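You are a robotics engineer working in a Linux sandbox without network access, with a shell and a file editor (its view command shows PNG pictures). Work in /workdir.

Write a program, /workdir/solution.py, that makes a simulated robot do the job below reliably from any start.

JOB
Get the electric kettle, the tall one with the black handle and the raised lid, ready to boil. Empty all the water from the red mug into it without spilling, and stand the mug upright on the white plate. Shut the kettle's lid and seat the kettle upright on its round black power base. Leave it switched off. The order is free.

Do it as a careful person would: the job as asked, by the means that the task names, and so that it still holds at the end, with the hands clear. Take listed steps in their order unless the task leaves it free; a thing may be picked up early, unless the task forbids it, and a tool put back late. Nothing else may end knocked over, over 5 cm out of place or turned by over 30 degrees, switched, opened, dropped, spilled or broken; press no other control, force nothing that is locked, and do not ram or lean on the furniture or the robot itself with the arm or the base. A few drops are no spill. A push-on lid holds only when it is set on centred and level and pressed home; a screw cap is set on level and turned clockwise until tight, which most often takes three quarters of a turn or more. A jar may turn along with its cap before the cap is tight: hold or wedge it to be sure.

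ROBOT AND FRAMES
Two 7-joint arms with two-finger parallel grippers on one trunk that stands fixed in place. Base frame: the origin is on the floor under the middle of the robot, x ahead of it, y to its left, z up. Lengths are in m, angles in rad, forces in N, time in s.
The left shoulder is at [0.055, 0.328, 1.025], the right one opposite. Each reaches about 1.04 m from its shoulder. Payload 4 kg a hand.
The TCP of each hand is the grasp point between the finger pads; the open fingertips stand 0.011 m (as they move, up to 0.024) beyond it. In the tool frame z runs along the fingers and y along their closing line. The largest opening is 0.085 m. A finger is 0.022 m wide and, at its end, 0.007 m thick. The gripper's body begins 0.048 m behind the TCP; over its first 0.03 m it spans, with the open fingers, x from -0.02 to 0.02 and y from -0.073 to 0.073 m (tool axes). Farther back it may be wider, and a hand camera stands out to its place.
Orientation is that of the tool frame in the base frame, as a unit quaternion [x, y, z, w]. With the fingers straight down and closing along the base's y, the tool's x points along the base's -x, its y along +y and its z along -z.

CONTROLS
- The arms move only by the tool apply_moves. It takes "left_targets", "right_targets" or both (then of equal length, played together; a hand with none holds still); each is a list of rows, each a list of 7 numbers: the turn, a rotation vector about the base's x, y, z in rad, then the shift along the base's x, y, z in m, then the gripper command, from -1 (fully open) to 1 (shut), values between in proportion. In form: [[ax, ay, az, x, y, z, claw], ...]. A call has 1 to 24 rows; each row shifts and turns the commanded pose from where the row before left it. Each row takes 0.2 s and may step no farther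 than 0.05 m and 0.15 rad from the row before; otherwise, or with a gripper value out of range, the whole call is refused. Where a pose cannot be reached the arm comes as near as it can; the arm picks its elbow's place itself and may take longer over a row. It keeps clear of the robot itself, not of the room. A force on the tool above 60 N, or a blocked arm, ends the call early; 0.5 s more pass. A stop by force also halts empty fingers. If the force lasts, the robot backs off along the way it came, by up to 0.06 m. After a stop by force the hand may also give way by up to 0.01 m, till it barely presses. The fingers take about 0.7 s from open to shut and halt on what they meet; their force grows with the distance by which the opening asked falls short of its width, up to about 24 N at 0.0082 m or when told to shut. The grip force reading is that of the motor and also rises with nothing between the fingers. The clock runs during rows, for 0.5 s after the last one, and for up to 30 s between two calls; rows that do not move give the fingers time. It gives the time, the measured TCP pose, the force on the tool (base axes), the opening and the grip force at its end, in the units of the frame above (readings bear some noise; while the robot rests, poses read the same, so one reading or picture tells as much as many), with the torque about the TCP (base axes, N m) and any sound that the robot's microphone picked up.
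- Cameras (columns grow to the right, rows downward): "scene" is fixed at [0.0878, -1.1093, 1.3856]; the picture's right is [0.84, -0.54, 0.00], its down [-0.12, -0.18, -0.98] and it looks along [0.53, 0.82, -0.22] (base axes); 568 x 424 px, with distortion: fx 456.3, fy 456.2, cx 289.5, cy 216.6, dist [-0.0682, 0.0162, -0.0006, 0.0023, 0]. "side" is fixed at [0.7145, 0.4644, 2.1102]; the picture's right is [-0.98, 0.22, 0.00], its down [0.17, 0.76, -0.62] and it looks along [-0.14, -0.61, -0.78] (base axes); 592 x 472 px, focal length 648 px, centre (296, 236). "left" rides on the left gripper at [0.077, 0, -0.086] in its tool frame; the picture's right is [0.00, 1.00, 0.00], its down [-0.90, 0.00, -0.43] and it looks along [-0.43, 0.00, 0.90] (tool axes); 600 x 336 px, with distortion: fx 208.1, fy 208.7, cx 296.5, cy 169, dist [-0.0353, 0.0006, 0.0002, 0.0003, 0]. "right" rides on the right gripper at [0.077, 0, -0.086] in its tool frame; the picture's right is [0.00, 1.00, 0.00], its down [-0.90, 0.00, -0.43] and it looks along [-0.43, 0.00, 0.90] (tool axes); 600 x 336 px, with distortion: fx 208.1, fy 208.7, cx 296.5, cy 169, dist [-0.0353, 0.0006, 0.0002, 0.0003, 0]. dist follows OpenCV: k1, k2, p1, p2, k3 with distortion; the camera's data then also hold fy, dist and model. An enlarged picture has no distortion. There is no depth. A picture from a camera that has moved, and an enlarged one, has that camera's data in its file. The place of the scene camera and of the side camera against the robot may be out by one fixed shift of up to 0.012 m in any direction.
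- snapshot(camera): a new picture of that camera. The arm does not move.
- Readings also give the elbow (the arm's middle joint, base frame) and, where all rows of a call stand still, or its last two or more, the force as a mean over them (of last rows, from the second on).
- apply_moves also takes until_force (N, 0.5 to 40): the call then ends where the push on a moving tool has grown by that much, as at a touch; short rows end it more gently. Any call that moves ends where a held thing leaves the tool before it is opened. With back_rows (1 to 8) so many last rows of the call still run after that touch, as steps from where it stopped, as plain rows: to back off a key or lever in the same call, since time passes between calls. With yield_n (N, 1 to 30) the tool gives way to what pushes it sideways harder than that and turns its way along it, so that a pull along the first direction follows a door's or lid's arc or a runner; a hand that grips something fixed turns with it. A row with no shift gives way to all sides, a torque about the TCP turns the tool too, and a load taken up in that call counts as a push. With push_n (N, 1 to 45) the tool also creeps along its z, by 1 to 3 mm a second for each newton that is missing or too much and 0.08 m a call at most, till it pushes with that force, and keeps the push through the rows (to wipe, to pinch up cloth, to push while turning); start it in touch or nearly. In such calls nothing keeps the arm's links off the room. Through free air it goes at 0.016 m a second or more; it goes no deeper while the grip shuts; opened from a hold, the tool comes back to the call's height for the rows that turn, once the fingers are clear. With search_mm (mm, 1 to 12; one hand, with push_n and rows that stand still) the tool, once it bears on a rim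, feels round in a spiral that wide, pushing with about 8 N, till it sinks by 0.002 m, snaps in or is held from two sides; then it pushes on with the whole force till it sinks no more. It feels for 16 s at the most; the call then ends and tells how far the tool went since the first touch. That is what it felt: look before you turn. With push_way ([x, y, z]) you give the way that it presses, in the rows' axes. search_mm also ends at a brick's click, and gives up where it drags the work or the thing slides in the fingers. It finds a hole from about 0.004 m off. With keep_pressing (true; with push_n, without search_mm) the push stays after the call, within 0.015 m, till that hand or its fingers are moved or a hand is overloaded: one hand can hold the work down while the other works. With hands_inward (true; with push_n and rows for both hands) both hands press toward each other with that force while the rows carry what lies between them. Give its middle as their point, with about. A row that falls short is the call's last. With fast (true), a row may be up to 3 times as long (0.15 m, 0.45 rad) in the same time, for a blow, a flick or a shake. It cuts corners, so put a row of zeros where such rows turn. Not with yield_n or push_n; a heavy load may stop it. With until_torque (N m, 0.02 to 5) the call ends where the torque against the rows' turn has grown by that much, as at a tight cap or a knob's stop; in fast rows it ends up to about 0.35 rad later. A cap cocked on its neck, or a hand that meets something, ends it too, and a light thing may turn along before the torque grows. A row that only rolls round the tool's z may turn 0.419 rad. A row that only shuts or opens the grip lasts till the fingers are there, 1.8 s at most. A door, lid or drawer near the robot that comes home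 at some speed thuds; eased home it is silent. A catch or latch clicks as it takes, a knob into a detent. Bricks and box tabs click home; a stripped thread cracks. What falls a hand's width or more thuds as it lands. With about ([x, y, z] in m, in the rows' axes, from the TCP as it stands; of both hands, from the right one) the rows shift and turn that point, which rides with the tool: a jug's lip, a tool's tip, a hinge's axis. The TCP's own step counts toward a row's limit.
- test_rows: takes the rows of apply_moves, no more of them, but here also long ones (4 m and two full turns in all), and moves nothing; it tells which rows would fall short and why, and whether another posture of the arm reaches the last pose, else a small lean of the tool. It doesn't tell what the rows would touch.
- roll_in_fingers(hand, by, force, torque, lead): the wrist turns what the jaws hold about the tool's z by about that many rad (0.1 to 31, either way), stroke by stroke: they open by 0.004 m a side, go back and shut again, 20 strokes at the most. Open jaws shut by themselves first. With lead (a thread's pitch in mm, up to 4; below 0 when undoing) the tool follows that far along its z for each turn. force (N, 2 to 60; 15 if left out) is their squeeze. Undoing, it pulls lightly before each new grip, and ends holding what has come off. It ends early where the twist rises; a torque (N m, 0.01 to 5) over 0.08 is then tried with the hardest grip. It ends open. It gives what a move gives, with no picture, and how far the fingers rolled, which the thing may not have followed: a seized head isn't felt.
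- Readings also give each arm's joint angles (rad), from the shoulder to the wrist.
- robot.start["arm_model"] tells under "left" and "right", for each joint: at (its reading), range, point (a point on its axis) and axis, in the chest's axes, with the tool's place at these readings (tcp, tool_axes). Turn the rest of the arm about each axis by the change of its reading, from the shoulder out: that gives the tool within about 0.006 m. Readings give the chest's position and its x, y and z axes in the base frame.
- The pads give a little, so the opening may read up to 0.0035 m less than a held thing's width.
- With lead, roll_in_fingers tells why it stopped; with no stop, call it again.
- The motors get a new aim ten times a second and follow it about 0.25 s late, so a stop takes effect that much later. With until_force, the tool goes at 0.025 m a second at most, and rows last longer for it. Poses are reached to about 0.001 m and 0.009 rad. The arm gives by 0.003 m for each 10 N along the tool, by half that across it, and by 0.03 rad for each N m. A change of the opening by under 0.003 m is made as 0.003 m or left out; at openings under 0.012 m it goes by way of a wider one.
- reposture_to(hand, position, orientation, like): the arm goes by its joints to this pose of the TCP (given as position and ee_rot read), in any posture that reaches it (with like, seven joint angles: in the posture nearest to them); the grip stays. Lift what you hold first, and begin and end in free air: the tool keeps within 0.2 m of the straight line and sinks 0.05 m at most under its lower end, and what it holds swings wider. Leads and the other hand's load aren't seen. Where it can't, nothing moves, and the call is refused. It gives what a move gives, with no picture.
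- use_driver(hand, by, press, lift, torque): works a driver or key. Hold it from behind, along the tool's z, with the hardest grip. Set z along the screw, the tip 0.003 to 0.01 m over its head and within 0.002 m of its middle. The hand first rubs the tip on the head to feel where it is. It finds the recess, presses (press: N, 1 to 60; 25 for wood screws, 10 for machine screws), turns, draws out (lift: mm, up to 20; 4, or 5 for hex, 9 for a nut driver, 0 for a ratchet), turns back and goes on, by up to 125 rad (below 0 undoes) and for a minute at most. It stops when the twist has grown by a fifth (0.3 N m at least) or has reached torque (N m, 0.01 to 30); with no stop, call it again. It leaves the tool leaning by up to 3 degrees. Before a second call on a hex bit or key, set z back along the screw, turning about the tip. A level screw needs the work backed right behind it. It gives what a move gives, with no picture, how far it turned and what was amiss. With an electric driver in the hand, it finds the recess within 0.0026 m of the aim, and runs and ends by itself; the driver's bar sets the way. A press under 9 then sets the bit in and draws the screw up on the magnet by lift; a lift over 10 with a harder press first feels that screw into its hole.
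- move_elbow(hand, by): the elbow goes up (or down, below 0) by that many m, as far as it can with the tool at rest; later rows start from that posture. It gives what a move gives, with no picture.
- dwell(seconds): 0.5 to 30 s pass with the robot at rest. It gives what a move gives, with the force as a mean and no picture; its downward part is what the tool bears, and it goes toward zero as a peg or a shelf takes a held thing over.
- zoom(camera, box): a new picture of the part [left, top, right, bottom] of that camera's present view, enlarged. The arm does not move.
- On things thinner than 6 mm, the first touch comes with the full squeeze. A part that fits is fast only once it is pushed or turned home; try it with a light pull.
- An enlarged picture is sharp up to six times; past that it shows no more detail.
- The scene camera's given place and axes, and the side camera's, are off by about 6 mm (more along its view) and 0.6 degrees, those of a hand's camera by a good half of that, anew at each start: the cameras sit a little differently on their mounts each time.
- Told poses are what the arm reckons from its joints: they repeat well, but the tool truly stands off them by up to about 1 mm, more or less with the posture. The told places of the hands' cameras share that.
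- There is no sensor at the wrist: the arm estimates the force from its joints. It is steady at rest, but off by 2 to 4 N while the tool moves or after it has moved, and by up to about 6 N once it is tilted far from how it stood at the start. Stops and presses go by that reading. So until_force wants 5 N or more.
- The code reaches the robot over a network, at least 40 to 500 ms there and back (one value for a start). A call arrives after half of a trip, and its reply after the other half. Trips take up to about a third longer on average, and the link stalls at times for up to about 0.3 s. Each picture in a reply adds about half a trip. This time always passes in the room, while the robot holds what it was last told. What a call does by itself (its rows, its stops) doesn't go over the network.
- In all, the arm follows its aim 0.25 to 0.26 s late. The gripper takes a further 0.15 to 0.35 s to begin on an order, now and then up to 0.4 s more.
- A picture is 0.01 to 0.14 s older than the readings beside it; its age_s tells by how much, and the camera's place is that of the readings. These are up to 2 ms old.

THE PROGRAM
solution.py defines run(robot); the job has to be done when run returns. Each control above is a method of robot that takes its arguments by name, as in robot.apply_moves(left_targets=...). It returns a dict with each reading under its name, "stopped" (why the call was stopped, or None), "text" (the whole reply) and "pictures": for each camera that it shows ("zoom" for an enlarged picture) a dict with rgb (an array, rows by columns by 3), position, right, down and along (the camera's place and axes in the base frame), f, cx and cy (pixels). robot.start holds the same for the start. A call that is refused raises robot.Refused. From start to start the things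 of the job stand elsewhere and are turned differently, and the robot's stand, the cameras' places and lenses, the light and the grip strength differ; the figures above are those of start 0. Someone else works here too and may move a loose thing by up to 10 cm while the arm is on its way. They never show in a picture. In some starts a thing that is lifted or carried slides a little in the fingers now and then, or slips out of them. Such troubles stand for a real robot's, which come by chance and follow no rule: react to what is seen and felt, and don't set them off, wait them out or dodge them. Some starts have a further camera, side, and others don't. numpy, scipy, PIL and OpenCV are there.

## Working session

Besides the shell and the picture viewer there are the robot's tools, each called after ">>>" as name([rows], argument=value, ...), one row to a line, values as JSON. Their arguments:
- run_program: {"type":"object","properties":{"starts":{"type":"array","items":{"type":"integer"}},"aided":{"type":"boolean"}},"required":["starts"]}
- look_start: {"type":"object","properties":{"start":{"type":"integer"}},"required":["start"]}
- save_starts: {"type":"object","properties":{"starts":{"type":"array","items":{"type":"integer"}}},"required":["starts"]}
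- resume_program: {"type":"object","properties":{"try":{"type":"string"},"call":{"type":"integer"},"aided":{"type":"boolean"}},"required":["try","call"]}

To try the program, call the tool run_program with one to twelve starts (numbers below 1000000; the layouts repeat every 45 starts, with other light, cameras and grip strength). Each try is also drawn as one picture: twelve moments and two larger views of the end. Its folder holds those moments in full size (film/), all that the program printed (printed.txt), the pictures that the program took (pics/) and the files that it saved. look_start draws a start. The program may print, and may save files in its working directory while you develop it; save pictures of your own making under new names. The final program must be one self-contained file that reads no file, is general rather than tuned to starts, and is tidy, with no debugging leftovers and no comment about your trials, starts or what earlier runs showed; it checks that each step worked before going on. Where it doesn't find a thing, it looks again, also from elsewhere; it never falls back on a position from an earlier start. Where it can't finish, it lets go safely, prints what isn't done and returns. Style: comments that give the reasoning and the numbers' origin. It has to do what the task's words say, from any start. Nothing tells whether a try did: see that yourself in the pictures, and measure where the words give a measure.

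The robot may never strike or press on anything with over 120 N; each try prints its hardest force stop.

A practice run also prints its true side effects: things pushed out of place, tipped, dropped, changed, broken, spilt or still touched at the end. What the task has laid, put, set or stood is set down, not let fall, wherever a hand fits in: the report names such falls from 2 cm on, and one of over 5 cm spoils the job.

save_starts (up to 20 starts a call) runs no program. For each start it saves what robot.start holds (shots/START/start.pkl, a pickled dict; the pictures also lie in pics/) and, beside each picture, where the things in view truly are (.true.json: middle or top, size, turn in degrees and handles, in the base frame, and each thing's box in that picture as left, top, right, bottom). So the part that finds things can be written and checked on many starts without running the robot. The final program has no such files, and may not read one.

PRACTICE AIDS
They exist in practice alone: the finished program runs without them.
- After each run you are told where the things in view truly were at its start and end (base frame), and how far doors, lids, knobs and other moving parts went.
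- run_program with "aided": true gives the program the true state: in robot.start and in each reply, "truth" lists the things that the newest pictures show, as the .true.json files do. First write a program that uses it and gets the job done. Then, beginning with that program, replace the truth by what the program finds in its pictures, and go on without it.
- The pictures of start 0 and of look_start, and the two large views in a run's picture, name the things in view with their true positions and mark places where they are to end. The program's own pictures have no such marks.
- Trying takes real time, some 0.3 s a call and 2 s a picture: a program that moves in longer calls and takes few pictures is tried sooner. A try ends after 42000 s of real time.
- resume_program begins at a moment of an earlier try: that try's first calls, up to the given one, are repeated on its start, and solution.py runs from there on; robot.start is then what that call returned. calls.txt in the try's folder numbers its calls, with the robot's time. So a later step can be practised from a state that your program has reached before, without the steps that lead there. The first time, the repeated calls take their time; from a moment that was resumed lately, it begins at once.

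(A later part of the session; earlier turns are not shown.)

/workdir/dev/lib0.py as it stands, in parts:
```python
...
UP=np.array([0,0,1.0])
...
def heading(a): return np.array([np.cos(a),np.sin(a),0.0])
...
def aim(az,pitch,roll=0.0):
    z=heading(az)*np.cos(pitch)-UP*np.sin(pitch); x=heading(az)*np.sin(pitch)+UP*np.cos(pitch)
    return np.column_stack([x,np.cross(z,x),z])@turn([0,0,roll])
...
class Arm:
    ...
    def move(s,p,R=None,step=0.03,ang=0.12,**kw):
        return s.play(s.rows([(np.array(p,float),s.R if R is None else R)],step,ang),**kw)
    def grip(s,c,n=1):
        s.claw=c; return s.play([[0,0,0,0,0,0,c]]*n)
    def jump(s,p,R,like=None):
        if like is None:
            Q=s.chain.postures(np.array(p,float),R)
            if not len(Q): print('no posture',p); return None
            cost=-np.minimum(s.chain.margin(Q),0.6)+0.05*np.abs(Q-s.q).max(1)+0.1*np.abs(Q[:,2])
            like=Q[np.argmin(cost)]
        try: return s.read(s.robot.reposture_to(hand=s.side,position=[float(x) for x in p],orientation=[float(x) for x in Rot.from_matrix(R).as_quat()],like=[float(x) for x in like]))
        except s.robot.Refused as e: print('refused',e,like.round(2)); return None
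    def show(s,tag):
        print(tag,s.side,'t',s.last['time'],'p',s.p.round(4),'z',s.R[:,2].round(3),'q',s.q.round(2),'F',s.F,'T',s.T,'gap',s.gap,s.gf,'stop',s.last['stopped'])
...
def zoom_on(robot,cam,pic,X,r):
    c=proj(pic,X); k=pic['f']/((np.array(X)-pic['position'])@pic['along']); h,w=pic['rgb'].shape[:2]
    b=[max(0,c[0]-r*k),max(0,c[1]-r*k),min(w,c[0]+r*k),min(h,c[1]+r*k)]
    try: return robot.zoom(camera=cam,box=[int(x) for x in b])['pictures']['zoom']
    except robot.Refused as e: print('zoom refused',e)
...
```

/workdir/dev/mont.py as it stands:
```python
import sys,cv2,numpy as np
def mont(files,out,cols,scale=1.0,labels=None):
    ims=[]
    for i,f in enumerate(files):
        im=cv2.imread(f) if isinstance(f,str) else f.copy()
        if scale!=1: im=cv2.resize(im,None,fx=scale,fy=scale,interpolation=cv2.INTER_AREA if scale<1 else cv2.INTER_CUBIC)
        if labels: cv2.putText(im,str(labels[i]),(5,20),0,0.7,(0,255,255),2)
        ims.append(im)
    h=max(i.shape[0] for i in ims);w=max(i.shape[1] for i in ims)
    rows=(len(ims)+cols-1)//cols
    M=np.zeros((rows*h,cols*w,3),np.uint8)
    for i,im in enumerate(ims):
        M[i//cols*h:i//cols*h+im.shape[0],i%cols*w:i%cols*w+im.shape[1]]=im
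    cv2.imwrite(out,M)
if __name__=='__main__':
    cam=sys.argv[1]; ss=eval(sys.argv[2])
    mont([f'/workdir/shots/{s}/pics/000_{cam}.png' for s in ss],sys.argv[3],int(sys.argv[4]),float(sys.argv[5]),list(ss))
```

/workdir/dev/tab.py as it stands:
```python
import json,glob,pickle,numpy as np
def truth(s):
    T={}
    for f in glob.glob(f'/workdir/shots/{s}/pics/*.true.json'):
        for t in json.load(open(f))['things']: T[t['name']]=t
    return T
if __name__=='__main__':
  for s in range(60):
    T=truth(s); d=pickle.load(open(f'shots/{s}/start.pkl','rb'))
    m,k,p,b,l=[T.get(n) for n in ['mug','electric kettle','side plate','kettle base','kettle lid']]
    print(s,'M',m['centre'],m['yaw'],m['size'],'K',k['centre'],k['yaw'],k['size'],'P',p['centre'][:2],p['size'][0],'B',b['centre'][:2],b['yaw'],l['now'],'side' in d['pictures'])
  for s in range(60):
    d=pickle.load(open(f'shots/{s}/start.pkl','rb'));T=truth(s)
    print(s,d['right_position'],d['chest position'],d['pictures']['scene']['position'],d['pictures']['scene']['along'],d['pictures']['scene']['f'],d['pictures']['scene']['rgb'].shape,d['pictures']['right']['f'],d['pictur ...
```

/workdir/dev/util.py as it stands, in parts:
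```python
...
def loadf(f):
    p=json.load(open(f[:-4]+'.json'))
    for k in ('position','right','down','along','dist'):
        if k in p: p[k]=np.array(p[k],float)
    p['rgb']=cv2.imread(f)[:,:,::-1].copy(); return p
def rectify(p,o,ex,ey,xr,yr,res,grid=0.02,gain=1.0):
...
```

>>> run_program(starts=[7,38,15,36], aided=true)

```text
start 7: the program ran to its end; ended at 16 s after 7 calls; force stops 0; side effects: none; picture: runs/009_start7/film.png
truly, at the start (base frame, m): mug middle [0.452, -0.404, 0.967], turned -141.0 degrees; electric kettle middle [0.594, -0.093, 1.031], turned 73.0 degrees; side plate middle [0.524, -0.624, 0.93], turned 178.0 degrees; kettle lid middle [0.599, -0.074, 1.195], turned to 81.9 degrees (shut 0.0, open 82.0); kettle base middle [0.733, -0.362, 0.944], turned 87.0 degrees; hob screw middle [0.54, 0.29, 0.928], turned -90.0 degrees; blanking cap middle [0.57, 0.42, 0.944], turned -90.0 degrees; gas union middle [0.57, 0.42, 0.935], turned -90.0 degrees; hob screw middle [0.536, 0.2, 0.923], turned -87.0 degrees; hob screw middle [0.562, 0.232, 0.923], turned 47.0 degrees; cross-head screwdriver middle [0.5, 0.63, 0.934], turned 86.0 degrees; hob screw middle [0.654, 0.27, 0.932], turned -90.0 degrees; screw dish middle [0.67, 0.27, 0.933], turned -90.0 degrees; hob screw middle [0.674, 0.285, 0.927], turned 48.0 degrees; detail brush middle [0.64, 0.465, 0.928], turned -114.0 degrees; kettle cord middle [0.688, -0.282, 0.939]
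truly, at the end (base frame, m): mug middle [0.452, -0.404, 0.967], turned -141.0 degrees; electric kettle middle [0.594, -0.093, 1.031], turned 73.0 degrees; side plate middle [0.524, -0.624, 0.93], turned 178.0 degrees; kettle lid middle [0.599, -0.074, 1.195], turned to 81.9 degrees (shut 0.0, open 82.0); kettle base middle [0.733, -0.362, 0.944], turned 87.0 degrees; kettle cord middle [0.688, -0.282, 0.939]; hob screw middle [0.54, 0.29, 0.928], turned -90.0 degrees; blanking cap middle [0.57, 0.42, 0.944], turned -90.0 degrees; gas union middle [0.57, 0.42, 0.935], turned -90.0 degrees; hob screw middle [0.562, 0.232, 0.923], turned 47.0 degrees; cross-head screwdriver middle [0.5, 0.63, 0.934], turned 86.0 degrees; hob screw middle [0.654, 0.27, 0.932], turned -90.0 degrees; screw dish middle [0.67, 0.27, 0.933], turned -90.0 degrees; detail brush middle [0.64, 0.465, 0.928], turned -114.0 degrees; kettle plug middle [0.937, -0.386, 0.966], turned -94.0 degrees; tool drawer middle [0.465, 0.269, 0.774], slid to 0.0 (shut 0.0, open 0.42)
truly, parts that move: kettle lid turns from 0 (shut) to 82 (open) degrees: 81.9 at the start, 81.9 to 81.9 on the way, 81.9 at the end; tool drawer slides from 0 (shut) to 420 (open) mm: 0 at the start, 0 to 0 on the way, 0 at the end
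{'name': 'kettle base', 'centre': [0.733, -0.362, 0.944], 'size': [0.156, 0.156, 0.023], 'yaw': 87.0, 'tilt': 171, 'foot_top_z': [0.918, 0.969]}

start 38: the program ran to its end; ended at 16 s after 7 calls; force stops 0; side effects: none; picture: runs/009_start38/film.png
truly, at the start (base frame, m): mug middle [0.46, -0.284, 0.967], turned -174.0 degrees; electric kettle middle [0.586, -0.038, 1.031], turned -101.0 degrees; side plate middle [0.615, -0.582, 0.93], turned -173.0 degrees; kettle lid middle [0.583, -0.057, 1.195], turned to 81.9 degrees (shut 0.0, open 82.0); kettle base middle [0.721, -0.261, 0.947], turned -135.0 degrees; hob screw middle [0.54, 0.34, 0.928], turned -90.0 degrees; hob screw middle [0.536, 0.25, 0.923], turned -87.0 degrees; hob screw middle [0.562, 0.282, 0.923], turned 47.0 degrees; blanking cap middle [0.57, 0.47, 0.944], turned -90.0 degrees; gas union middle [0.57, 0.47, 0.935], turned -90.0 degrees; insulating tape middle [0.55, 0.12, 0.929], turned -90.0 degrees; hob screw middle [0.654, 0.32, 0.932], turned -90.0 degrees; screw dish middle [0.67, 0.32, 0.933], turned -90.0 degrees; kettle switch middle [0.573, -0.103, 0.942], turned to -0.0 degrees (shut 0.0, open 14.0); hob screw middle [0.674, 0.335, 0.927], turned 48.0 degrees; tool drawer middle [0.465, 0.319, 0.774], slid to 0.0 (shut 0.0, open 0.42)
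truly, at the end (base frame, m): mug middle [0.46, -0.284, 0.967], turned -174.0 degrees; electric kettle middle [0.586, -0.038, 1.031], turned -101.0 degrees; side plate middle [0.615, -0.582, 0.93], turned -173.0 degrees; kettle lid middle [0.583, -0.057, 1.195], turned to 81.9 degrees (shut 0.0, open 82.0); kettle base middle [0.721, -0.261, 0.947], turned -135.0 degrees; kettle cord middle [0.712, -0.279, 0.932]; kettle switch middle [0.573, -0.103, 0.942], turned to -0.0 degrees (shut 0.0, open 14.0); hob screw middle [0.54, 0.34, 0.928], turned -90.0 degrees; hob screw middle [0.536, 0.25, 0.923], turned -87.0 degrees; hob screw middle [0.562, 0.282, 0.923], turned 47.0 degrees; blanking cap middle [0.57, 0.47, 0.944], turned -90.0 degrees; gas union middle [0.57, 0.47, 0.935], turned -90.0 degrees; insulating tape middle [0.55, 0.12, 0.929], turned -90.0 degrees; hob screw middle [0.654, 0.32, 0.932], turned -90.0 degrees; screw dish middle [0.67, 0.32, 0.933], turned -90.0 degrees; steel lid middle [0.885, -0.105, 1.063], turned -90.0 degrees
truly, parts that move: kettle lid turns from 0 (shut) to 82 (open) degrees: 81.9 at the start, 81.9 to 81.9 on the way, 81.9 at the end; kettle switch turns from 0 (shut) to 14 (open) degrees: -0 at the start, -0 to -0 on the way, -0 at the end; tool drawer slides from 0 (shut) to 420 (open) mm: 0 at the start, 0 to 0 on the way, 0 at the end
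{'name': 'kettle base', 'centre': [0.721, -0.261, 0.947], 'size': [0.156, 0.156, 0.023], 'yaw': -135.0, 'tilt': 169, 'foot_top_z': [0.915, 0.978]}

start 15: the program ran to its end; ended at 15 s after 7 calls; force stops 0; side effects: none; picture: runs/009_start15/film.png
truly, at the start (base frame, m): mug middle [0.444, -0.227, 0.967], turned 90.0 degrees; electric kettle middle [0.606, 0.004, 1.031], turned 123.0 degrees; side plate middle [0.476, -0.476, 0.93], turned -179.0 degrees; kettle lid middle [0.595, 0.02, 1.195], turned to 81.9 degrees (shut 0.0, open 82.0); kettle base middle [0.765, -0.332, 0.942], turned 55.0 degrees; hob screw middle [0.536, 0.3, 0.923], turned -87.0 degrees; hob screw middle [0.54, 0.39, 0.928], turned -90.0 degrees; hob screw middle [0.562, 0.332, 0.923], turned 47.0 degrees; insulating tape middle [0.55, 0.17, 0.929], turned -90.0 degrees; blanking cap middle [0.57, 0.52, 0.944], turned -90.0 degrees; gas union middle [0.57, 0.52, 0.935], turned -90.0 degrees; screw dish middle [0.67, 0.37, 0.933], turned -90.0 degrees; hob screw middle [0.674, 0.385, 0.927], turned 48.0 degrees; tool drawer middle [0.465, 0.369, 0.774], slid to 0.0 (shut 0.0, open 0.42); kettle switch middle [0.57, 0.06, 0.942], turned to 0.0 degrees (shut 0.0, open 14.0); cooker knob middle [0.675, 0.2, 0.931], turned 178.0 degrees
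truly, at the end (base frame, m): mug middle [0.444, -0.227, 0.967], turned 90.0 degrees; electric kettle middle [0.606, 0.004, 1.031], turned 123.0 degrees; side plate middle [0.476, -0.476, 0.93], turned -179.0 degrees; kettle lid middle [0.595, 0.02, 1.195], turned to 81.9 degrees (shut 0.0, open 82.0); kettle base middle [0.765, -0.332, 0.942], turned 55.0 degrees; kettle cord middle [0.741, -0.204, 0.927]; hob screw middle [0.536, 0.3, 0.923], turned -87.0 degrees; hob screw middle [0.54, 0.39, 0.928], turned -90.0 degrees; hob screw middle [0.562, 0.332, 0.923], turned 47.0 degrees; insulating tape middle [0.55, 0.17, 0.929], turned -90.0 degrees; blanking cap middle [0.57, 0.52, 0.944], turned -90.0 degrees; gas union middle [0.57, 0.52, 0.935], turned -90.0 degrees; extension switch middle [0.931, -0.413, 0.956], turned to 10.0 degrees (shut -10.0, open 10.0); kettle plug middle [0.946, -0.29, 0.966], turned -94.0 degrees; extension strip middle [0.938, -0.315, 0.937], turned -94.0 degrees; screw dish middle [0.67, 0.37, 0.933], turned -90.0 degrees
truly, parts that move: kettle lid turns from 0 (shut) to 82 (open) degrees: 81.9 at the start, 81.9 to 81.9 on the way, 81.9 at the end; tool drawer slides from 0 (shut) to 420 (open) mm: 0 at the start, 0 to 0 on the way, 0 at the end; kettle switch turns from 0 (shut) to 14 (open) degrees: 0 at the start, 0 to 0 on the way, 0 at the end; extension switch turns from -10 (shut) to 10 (open) degrees: 10 at the start, 10 to 10 on the way, 10 at the end
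{'name': 'kettle base', 'centre': [0.765, -0.332, 0.942], 'size': [0.156, 0.156, 0.023], 'yaw': 55.0, 'tilt': 9, 'foot_top_z': [0.913, 0.971]}

start 36: the program ran to its end; ended at 15 s after 7 calls; force stops 0; side effects: none; picture: runs/009_start36/film.png
truly, at the start (base frame, m): mug middle [0.653, -0.181, 0.967], turned 131.0 degrees; electric kettle middle [0.638, 0.042, 1.031], turned -120.0 degrees; side plate middle [0.682, -0.476, 0.93], turned 82.0 degrees; kettle lid middle [0.629, 0.025, 1.195], turned to 81.9 degrees (shut 0.0, open 82.0); kettle base middle [0.825, -0.451, 0.943], turned 118.0 degrees; hob screw middle [0.686, 0.35, 0.923], turned -87.0 degrees; hob screw middle [0.69, 0.44, 0.928], turned -90.0 degrees; hob screw middle [0.712, 0.382, 0.923], turned 47.0 degrees; insulating tape middle [0.7, 0.22, 0.929], turned -90.0 degrees; kettle switch middle [0.604, -0.016, 0.942], turned to -0.0 degrees (shut 0.0, open 14.0); tool drawer middle [0.615, 0.419, 0.774], slid to 0.0 (shut 0.0, open 0.42)
truly, at the end (base frame, m): mug middle [0.653, -0.181, 0.967], turned 131.0 degrees; electric kettle middle [0.638, 0.042, 1.031], turned -120.0 degrees; side plate middle [0.682, -0.476, 0.93], turned 82.0 degrees; kettle lid middle [0.629, 0.025, 1.195], turned to 81.9 degrees (shut 0.0, open 82.0); kettle base middle [0.825, -0.451, 0.943], turned 118.0 degrees; kettle cord middle [0.869, -0.246, 0.934]; microwave door middle [0.725, -0.813, 1.11], turned to 0.0 degrees (shut 0.0, open 95.0); hob screw middle [0.686, 0.35, 0.923], turned -87.0 degrees; hob screw middle [0.69, 0.44, 0.928], turned -90.0 degrees; insulating tape middle [0.7, 0.22, 0.929], turned -90.0 degrees; tool drawer middle [0.615, 0.419, 0.774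], slid to 0.0 (shut 0.0, open 0.42); stove hose coupling middle [0.434, -0.832, 0.97], turned -127.0 degrees; extension switch middle [1.081, -0.363, 0.956], turned to 10.0 degrees (shut -10.0, open 10.0)
truly, parts that move: kettle lid turns from 0 (shut) to 82 (open) degrees: 81.9 at the start, 81.9 to 81.9 on the way, 81.9 at the end; kettle switch turns from 0 (shut) to 14 (open) degrees: -0 at the start, -0 to -0 on the way, -0 at the end; tool drawer slides from 0 (shut) to 420 (open) mm: 0 at the start, 0 to 0 on the way, 0 at the end; microwave door turns from 0 (shut) to 95 (open) degrees: 0 at the start, 0 to 0 on the way, 0 at the end; extension switch turns from -10 (shut) to 10 (open) degrees: 10 at the start, 10 to 10 on the way, 10 at the end
{'name': 'kettle base', 'centre': [0.825, -0.451, 0.943], 'size': [0.156, 0.156, 0.023], 'yaw': 118.0, 'tilt': 10, 'foot_top_z': [0.916, 0.971]}
```

```bash
cd /workdir; python3 - <<'E'
import sys,glob; sys.path.insert(0,'/workdir/dev')
from util import *
from tab import truth
from mont import mont
import os
R={}
for s in sorted(int(x) for x in os.listdir('shots')):
    b=truth(s).get('kettle base')
    if b: R.setdefault(s%45,[]).append((s,b['tilt'],b['centre'][:2]))
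for k,v in R.items():
    if max(x[1] for x in v)>1: print(k,v)
fs=[];L=[]
for s in (7,38,15,36):
    f=sorted(glob.glob(f'runs/009_start{s}/pics/*zoom.png')); fs+=f; L+=[s]*len(f)
mont(fs,'v/a.png',4,0.8,L)
E
```

```text
1 [(1, 6, [0.713, -0.412]), (46, 8, [0.702, -0.398]), (91, 6, [0.717, -0.415])]
7 [(7, 171, [0.733, -0.362]), (52, 171, [0.736, -0.369]), (97, 171, [0.734, -0.366]), (142, 172, [0.729, -0.367])]
13 [(13, 5, [0.711, -0.387]), (58, 5, [0.711, -0.387]), (103, 5, [0.711, -0.387])]
15 [(15, 9, [0.765, -0.332]), (60, 10, [0.767, -0.332]), (105, 9, [0.765, -0.332])]
18 [(18, 5, [0.841, -0.248]), (63, 5, [0.84, -0.249])]
20 [(20, 3, [0.774, -0.38]), (65, 4, [0.777, -0.38])]
23 [(23, 177, [0.815, -0.404]), (68, 178, [0.821, -0.399]), (113, 177, [0.818, -0.405]), (158, 176, [0.815, -0.397])]
28 [(28, 2, [0.909, -0.503]), (73, 2, [0.911, -0.504])]
31 [(31, 2, [0.898, -0.369]), (76, 2, [0.896, -0.371])]
36 [(36, 10, [0.825, -0.451]), (81, 10, [0.834, -0.46]), (126, 10, [0.826, -0.443])]
38 [(38, 169, [0.721, -0.261]), (83, 173, [0.728, -0.243]), (128, 169, [0.714, -0.261]), (173, 174, [0.73, -0.257])]
39 [(39, 10, [0.756, -0.326]), (84, 9, [0.756, -0.326]), (129, 10, [0.758, -0.326])]
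```

View /workdir/v/a.png

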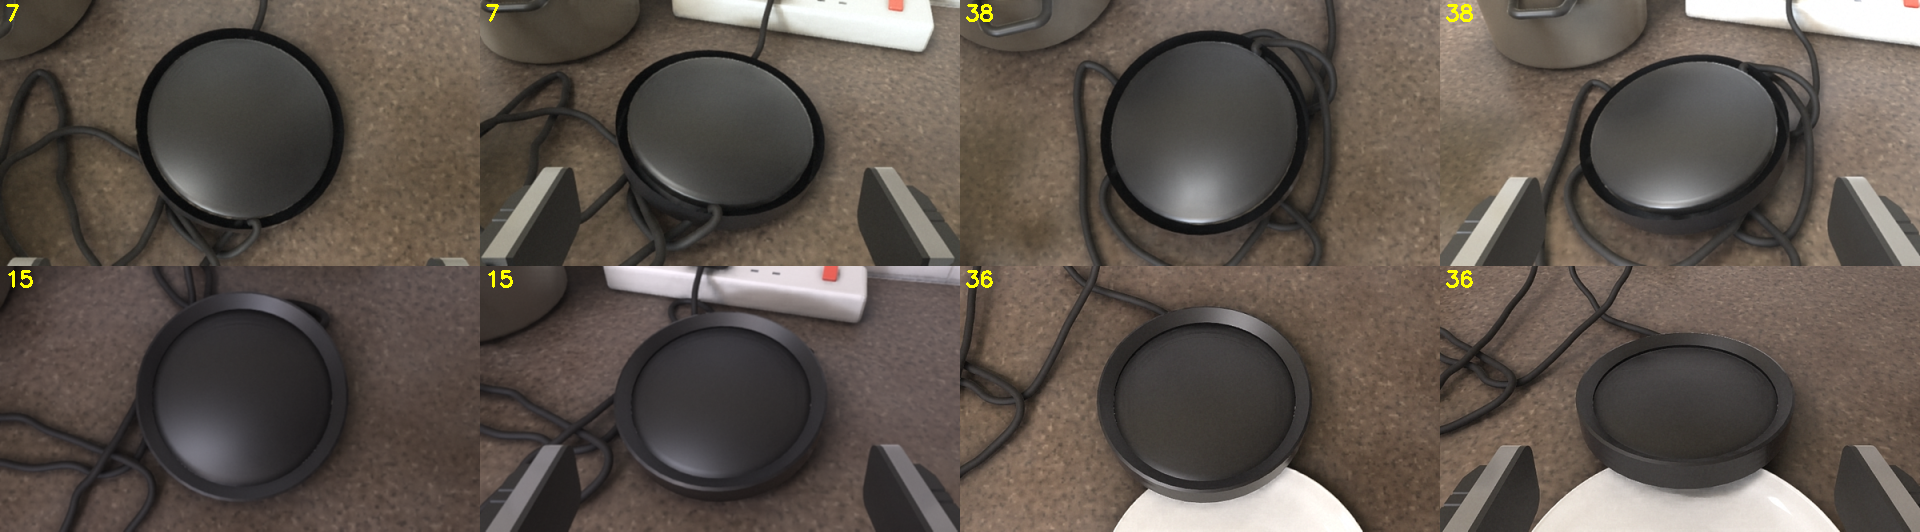

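>>> look_start(start=38)

```text
time: 0.0
left_position: [0.3738, 0.3354, 1.1295]
left_ee_rot: [0.0, 1.0, 0.0, 0.0]
left_ft_force: [0.0, 0.0, 0.0]
left_wrist_torque: [0.0, 0.0, 0.0]
left_finger_gap: 0.0851
left_grasp_force: 0.0
left_joint angles: [-1.203, 0.482, -1.812, 1.567, 0.469, 1.682, 2.56]
left_elbow: [0.1159, 0.5121, 1.4012]
right_position: [0.3736, -0.3351, 1.1293]
right_ee_rot: [0.0, 1.0, 0.0, 0.0]
right_ft_force: [0.0, 0.0, 0.0]
right_wrist_torque: [0.0, 0.0, 0.0]
right_finger_gap: 0.0851
right_grasp_force: 0.1
right_joint angles: [1.826, -0.489, 1.22, 1.621, 0.461, 1.688, 2.552]
right_elbow: [0.1179, -0.5138, 1.399]
chest position: [0.0002, 0.0001, 1.0248]
chest axes: [[1.0, 0.0, 0.0], [0.0, 1.0, 0.0], [0.0, 0.0, 1.0]]
pictures: runs/010_start38/pics/000_scene.png, runs/010_start38/pics/000_right.png, runs/010_start38/pics/000_left.png, runs/010_start38/pics/000_side.png
```

View /workdir/runs/010_start38/pics/000_side.png

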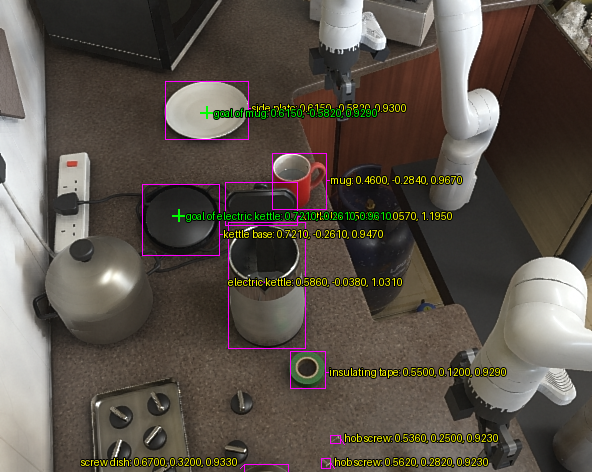

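```bash
cd /workdir
cat > dev/e5.py <<'E'
def run(robot):
    r=Arm(robot,'right'); l=Arm(robot,'left'); T=r.truth; D=np.radians
    B=np.array(T['kettle base']['centre']); P=np.array(T['side plate']['centre']); M=np.array(T['mug']['centre'])
    def shot(a,X,rad):
        pic=robot.snapshot(camera=a.side)['pictures'][a.side]; zoom_on(robot,a.side,pic,X,rad); print(a.side,r.p.tolist(),r.R.round(4).tolist())
    r.jump([0.62,-0.25,1.4],aim(0,0)); l.jump([0.5,0.2,1.42],aim(D(-90),D(-10)))
    shot(l,r.p-[0.11,0,0],0.14)
    r.move(r.p,aim(0,0,D(-90))); shot(l,r.p-[0.11,0,0],0.14)
    r.grip(-0.1); shot(l,r.p-[0.05,0,0],0.09)
    r.grip(1); shot(l,r.p-[0.05,0,0],0.09)
    r.grip(-1)
    r.jump([0.45,-0.33,1.35],aim(0,D(50)))
    R=aim(D(-45),D(15)); r.jump(B-heading(D(-45))*0.17+[0,0,0.15],R); r.move(r.p-[0,0,0.07]); shot(r,B,0.1); shot(r,P,0.13)
    r.grip(1); R=aim(D(-45),D(45)); r.move(r.p+[0,0,0.05],R); r.move(B+[0,0,0.05],R); r.move(B+[0,0,0.02],R,until_force=6); r.show('touch base')
    r.move(r.p+[0,0,0.003]); r.move(r.p+[0.05,-0.14,0],step=0.01); r.show('pushed'); r.move(r.p+[0,0,0.1])
E
cat dev/lib0.py dev/e5.py > solution.py
```

```text
(no output)
```

>>> run_program(starts=[27], aided=true)

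```text
start 27: the program ran to its end; ended at 50 s after 28 calls; force stops 0; side effects: kettle base was pushed out of place; picture: runs/011_start27/film.png
truly, at the start (base frame, m): mug middle [0.485, -0.198, 0.967], turned 102.0 degrees; electric kettle middle [0.588, 0.015, 1.031], turned 172.0 degrees; side plate middle [0.515, -0.518, 0.93], turned 91.0 degrees; kettle lid middle [0.569, 0.018, 1.195], turned to 81.9 degrees (shut 0.0, open 82.0); kettle base middle [0.72, -0.473, 0.931], turned 2.0 degrees; hob screw middle [0.536, 0.3, 0.923], turned -87.0 degrees; hob screw middle [0.54, 0.39, 0.928], turned -90.0 degrees; hob screw middle [0.562, 0.332, 0.923], turned 47.0 degrees; insulating tape middle [0.55, 0.17, 0.929], turned -90.0 degrees; hob screw middle [0.654, 0.37, 0.932], turned -90.0 degrees; screw dish middle [0.67, 0.37, 0.933], turned -90.0 degrees; kettle cord middle [0.671, -0.308, 0.927]; hob screw middle [0.68, 0.356, 0.932], turned -90.0 degrees; hob screw middle [0.674, 0.385, 0.927], turned 48.0 degrees; tool drawer middle [0.465, 0.369, 0.774], slid to 0.0 (shut 0.0, open 0.42); cooker knob middle [0.675, 0.2, 0.931], turned 178.0 degrees
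truly, at the end (base frame, m): mug middle [0.485, -0.197, 0.967], turned 102.0 degrees; electric kettle middle [0.588, 0.015, 1.031], turned 172.0 degrees; side plate middle [0.515, -0.518, 0.93], turned 91.0 degrees; kettle lid middle [0.569, 0.018, 1.195], turned to 81.9 degrees (shut 0.0, open 82.0); kettle base middle [0.758, -0.552, 0.931], turned -7.0 degrees; hob screw middle [0.536, 0.3, 0.923], turned -87.0 degrees; hob screw middle [0.54, 0.39, 0.928], turned -90.0 degrees; hob screw middle [0.562, 0.332, 0.923], turned 47.0 degrees; extension switch middle [0.931, -0.413, 0.956], turned to 10.0 degrees (shut -10.0, open 10.0); insulating tape middle [0.55, 0.17, 0.929], turned -90.0 degrees; microwave door middle [0.575, -0.863, 1.11], turned to 0.0 degrees (shut 0.0, open 95.0); kettle cord middle [0.681, -0.336, 0.927]; pot holder middle [0.986, -0.418, 1.234], turned -90.0 degrees; hob screw middle [0.654, 0.37, 0.932], turned -90.0 degrees; screw dish middle [0.67, 0.37, 0.933], turned -90.0 degrees; extension strip middle [0.938, -0.315, 0.937], turned -94.0 degrees
truly, parts that move: kettle lid turns from 0 (shut) to 82 (open) degrees: 81.9 at the start, 81.9 to 81.9 on the way, 81.9 at the end; tool drawer slides from 0 (shut) to 420 (open) mm: 0 at the start, 0 to 0 on the way, 0 at the end; extension switch turns from -10 (shut) to 10 (open) degrees: 10 at the start, 10 to 10 on the way, 10 at the end; microwave door turns from 0 (shut) to 95 (open) degrees: 0 at the start, 0 to 0 on the way, 0 at the end
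refused it found no way there; nothing moved [-1.    0.65 -1.2   1.3   2.   -1.46 -1.55]
zoom refused 3500 is not a number from 0 to 600
left [0.6197, -0.2496, 1.4] [[-0.0, -0.0028, 1.0], [0.0, -1.0, -0.0028], [1.0, 0.0, 0.0]]
zoom refused 3584 is not a number from 0 to 600
left [0.6199, -0.25, 1.3998] [[0.002, 0.002, 1.0], [1.0, -0.0, -0.002], [-0.0, 1.0, -0.002]]
zoom refused 42477 is not a number from 0 to 600
left [0.6198, -0.2496, 1.3997] [[0.001, 0.001, 1.0], [1.0, -0.001, -0.001], [0.001, 1.0, -0.001]]
zoom refused 42477 is not a number from 0 to 600
left [0.6198, -0.2496, 1.3997] [[0.001, 0.001, 1.0], [1.0, -0.001, -0.001], [0.001, 1.0, -0.001]]
right [0.5999, -0.3534, 1.0137] [[0.1915, -0.7083, 0.6794], [-0.1962, -0.7059, -0.6806], [0.9617, -0.003, -0.2741]]
right [0.5999, -0.3534, 1.0137] [[0.1915, -0.7083, 0.6794], [-0.1962, -0.7059, -0.6806], [0.9617, -0.003, -0.2741]]
   > stopped in row 1 (right hand): the force on the tool changed by as much as was asked; the commanded pose now lies on the row's line, as far along as the tool got
touch base right t 43.8 p [ 0.7199 -0.4727  0.9613] z [ 0.503 -0.503 -0.703] q [-0.11  0.65 -0.22  1.56  1.21  0.72 -1.68] F [ 2.7 -1.   0.8] T [ 0.29  0.26 -0.22] gap 0.0 29.4 stop stopped in row 1 (right hand): the force on the tool changed by as much as was asked; the commanded pose now lies on the row's line, as far along as the tool got
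pushed right t 48.3 p [ 0.7694 -0.6117  0.9649] z [ 0.503 -0.495 -0.709] q [-0.38  0.78 -0.29  1.28  1.09  0.65 -1.31] F [0.3 2.5 4.5] T [ 0.21  0.53 -0.31] gap 0.0 30.0 stop None
```

```bash
cd /workdir
cat > dev/e5.py <<'E'
def run(robot):
    r=Arm(robot,'right'); l=Arm(robot,'left'); T=r.truth; D=np.radians
    def shot(a,X,rad):
        pic=robot.snapshot(camera=a.side)['pictures'][a.side]; zoom_on(robot,a.side,pic,X,rad)
    r.jump([0.66,-0.25,1.35],aim(0,0)); l.jump([0.5,0.3,1.38],aim(0,D(40)),like=[0,0,0,1.3,0,1.2,0]); l.move([0.53,0.15,1.36],aim(D(-75),D(0))); l.show('l')
    shot(l,r.p-[0.11,0,0],0.14)
    r.move(r.p,aim(0,0,D(-90))); shot(l,r.p-[0.11,0,0],0.14)
    r.grip(-0.1); shot(l,r.p-[0.05,0,0],0.09)
    r.grip(1); shot(l,r.p-[0.05,0,0],0.09)
E
cat dev/lib0.py dev/e5.py > solution.py
```

```text
(no output)
```

>>> run_program(starts=[0])

```text
start 0: the program crashed; ended at 0 s after 0 calls; force stops 0; side effects: none; picture: runs/012_start0/film.png
truly, at the start (base frame, m): mug middle [0.496, -0.259, 0.967], turned 126.0 degrees; electric kettle middle [0.629, -0.089, 1.031], turned -170.0 degrees; side plate middle [0.567, -0.514, 0.93], turned 83.0 degrees; kettle lid middle [0.61, -0.093, 1.195], turned to 81.9 degrees (shut 0.0, open 82.0); kettle base middle [0.828, -0.568, 0.931], turned -83.0 degrees; hob screw middle [0.59, 0.34, 0.928], turned -90.0 degrees; hob screw middle [0.586, 0.25, 0.923], turned -87.0 degrees; hob screw middle [0.612, 0.282, 0.923], turned 47.0 degrees; blanking cap middle [0.62, 0.47, 0.944], turned -90.0 degrees; gas union middle [0.62, 0.47, 0.935], turned -90.0 degrees; kettle switch middle [0.563, -0.101, 0.942], turned to -0.0 degrees (shut 0.0, open 14.0); insulating tape middle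 [0.6, 0.12, 0.929], turned -90.0 degrees; tool drawer middle [0.515, 0.319, 0.774], slid to 0.0 (shut 0.0, open 0.42); hob screw middle [0.704, 0.32, 0.932], turned -90.0 degrees; cross-head screwdriver middle [0.55, 0.68, 0.934], turned 86.0 degrees; screw dish middle [0.72, 0.32, 0.933], turned -90.0 degrees
truly, at the end (base frame, m): mug middle [0.496, -0.259, 0.967], turned 126.0 degrees; electric kettle middle [0.629, -0.089, 1.031], turned -170.0 degrees; side plate middle [0.567, -0.514, 0.93], turned 83.0 degrees; kettle lid middle [0.61, -0.093, 1.195], turned to 81.9 degrees (shut 0.0, open 82.0); kettle base middle [0.828, -0.568, 0.931], turned -83.0 degrees; hob screw middle [0.59, 0.34, 0.928], turned -90.0 degrees; hob screw middle [0.586, 0.25, 0.923], turned -87.0 degrees; hob screw middle [0.612, 0.282, 0.923], turned 47.0 degrees; blanking cap middle [0.62, 0.47, 0.944], turned -90.0 degrees; gas union middle [0.62, 0.47, 0.935], turned -90.0 degrees; kettle switch middle [0.563, -0.101, 0.942], turned to -0.0 degrees (shut 0.0, open 14.0); insulating tape middle [0.6, 0.12, 0.929], turned -90.0 degrees; tool drawer middle [0.515, 0.319, 0.774], slid to 0.0 (shut 0.0, open 0.42); hob screw middle [0.704, 0.32, 0.932], turned -90.0 degrees; cross-head screwdriver middle [0.55, 0.68, 0.934], turned 86.0 degrees; screw dish middle [0.72, 0.32, 0.933], turned -90.0 degrees
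truly, parts that move: kettle lid turns from 0 (shut) to 82 (open) degrees: 81.9 at the start, 81.9 to 81.9 on the way, 81.9 at the end; kettle switch turns from 0 (shut) to 14 (open) degrees: -0 at the start, -0 to -0 on the way, -0 at the end; tool drawer slides from 0 (shut) to 420 (open) mm: 0 at the start, 0 to 0 on the way, 0 at the end
Traceback (most recent call last):
  File "solution.py", line 95, in run
    r=Arm(robot,'right'); l=Arm(robot,'left'); T=r.truth; D=np.radians
                                                 ^^^^^^^
AttributeError: 'Arm' object has no attribute 'truth'
```

```bash
cd /workdir; python3 - <<'E'
import sys,glob; sys.path.insert(0,'/workdir/dev')
from util import *
from mont import mont
fs=sorted(glob.glob('runs/012_start0/pics/*zoom.png'))
ims=[rectify(loadf(f),np.array([0.66,-0.25,1.35]),np.array([1.,0,0]),UP,(-0.24,0.04) if i<2 else (-0.14,0.04),(-0.1,0.12) if i<2 else (-0.07,0.07),0.0005 if i<2 else 0.00032,gain=0.5) for i,f in enumerate(fs)]
fs=sorted(glob.glob('runs/011_start27/pics/*zoom.png'))
ims+=[cv2.imread(f) for f in fs[-2:]]
ims[-2]=(255*(ims[-2]/255.)**0.6).astype(np.uint8)
mont(ims,'v/a.png',3)
E
```

```text
(no output)
```

View /workdir/v/a.png

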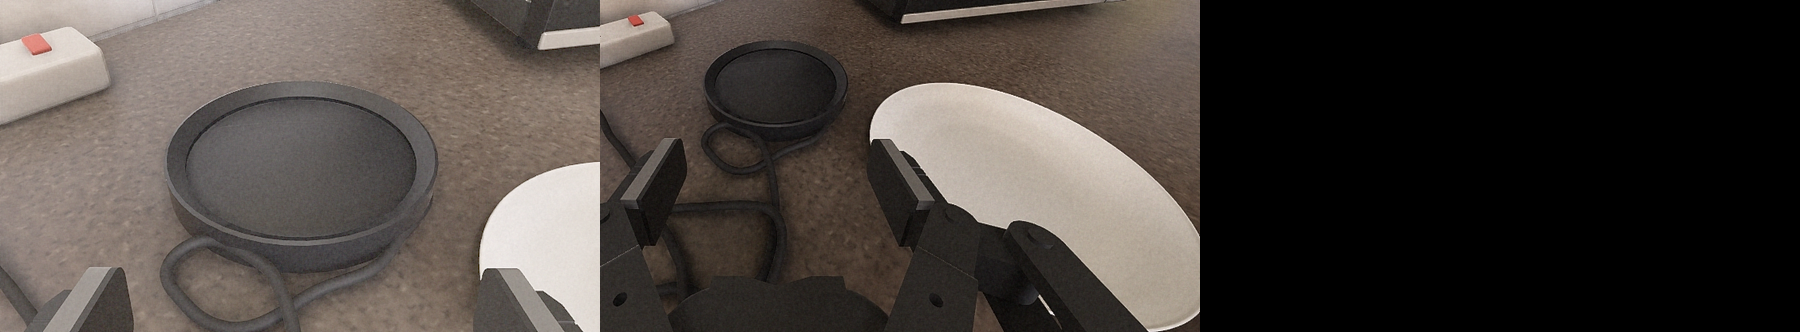

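>>> run_program(starts=[0], aided=true)

```text
start 0: the program ran to its end; ended at 29 s after 14 calls; force stops 0; side effects: none; picture: runs/013_start0/film.png
truly, at the start (base frame, m): mug middle [0.496, -0.259, 0.967], turned 126.0 degrees; electric kettle middle [0.629, -0.089, 1.031], turned -170.0 degrees; side plate middle [0.567, -0.514, 0.93], turned 83.0 degrees; kettle lid middle [0.61, -0.093, 1.195], turned to 81.9 degrees (shut 0.0, open 82.0); kettle base middle [0.828, -0.568, 0.931], turned -83.0 degrees; hob screw middle [0.59, 0.34, 0.928], turned -90.0 degrees; hob screw middle [0.586, 0.25, 0.923], turned -87.0 degrees; hob screw middle [0.612, 0.282, 0.923], turned 47.0 degrees; blanking cap middle [0.62, 0.47, 0.944], turned -90.0 degrees; gas union middle [0.62, 0.47, 0.935], turned -90.0 degrees; kettle switch middle [0.563, -0.101, 0.942], turned to -0.0 degrees (shut 0.0, open 14.0); insulating tape middle [0.6, 0.12, 0.929], turned -90.0 degrees; tool drawer middle [0.515, 0.319, 0.774], slid to 0.0 (shut 0.0, open 0.42); hob screw middle [0.704, 0.32, 0.932], turned -90.0 degrees; cross-head screwdriver middle [0.55, 0.68, 0.934], turned 86.0 degrees; screw dish middle [0.72, 0.32, 0.933], turned -90.0 degrees
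truly, at the end (base frame, m): mug middle [0.496, -0.259, 0.967], turned 126.0 degrees; electric kettle middle [0.629, -0.089, 1.031], turned -170.0 degrees; side plate middle [0.567, -0.514, 0.93], turned 83.0 degrees; kettle lid middle [0.61, -0.093, 1.195], turned to 81.9 degrees (shut 0.0, open 82.0); kettle base middle [0.828, -0.568, 0.931], turned -83.0 degrees; extension plug middle [1.027, -0.191, 1.253], turned -90.0 degrees; insulating tape middle [0.6, 0.12, 0.929], turned -90.0 degrees; kettle cord middle [0.742, -0.335, 0.927]; steel lid middle [0.935, -0.105, 1.063], turned -90.0 degrees; kettle switch middle [0.563, -0.101, 0.942], turned to -0.0 degrees (shut 0.0, open 14.0)
truly, parts that move: kettle lid turns from 0 (shut) to 82 (open) degrees: 81.9 at the start, 81.9 to 81.9 on the way, 81.9 at the end; kettle switch turns from 0 (shut) to 14 (open) degrees: -0 at the start, -0 to -0 on the way, -0 at the end; tool drawer slides from 0 (shut) to 420 (open) mm: 0 at the start, 0 to 0 on the way, 0 at the end
l left t 19.4 p [0.53   0.1504 1.361 ] z [ 0.26  -0.966  0.   ] q [ 0.31  0.3   0.83  1.58 -1.74  1.84  1.79] F [-0.7 -0.7 -1.5] T [-0.16 -0.24  0.45] gap 0.0853 0.1 stop None
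```

```bash
cd /workdir; python3 - <<'E'
import sys,glob; sys.path.insert(0,'/workdir/dev')
from util import *
from mont import mont
fs=sorted(glob.glob('runs/013_start0/pics/*zoom.png'))
ims=[rectify(loadf(f),np.array([0.66,-0.25,1.35]),np.array([1.,0,0]),UP,(-0.24,0.04) if i<2 else (-0.14,0.04),(-0.1,0.12) if i<2 else (-0.07,0.07),0.0004 if i<2 else 0.00026,gain=0.5) for i,f in enumerate(fs)]
mont(ims,'v/a.png',2)
E
```

```text
(no output)
```

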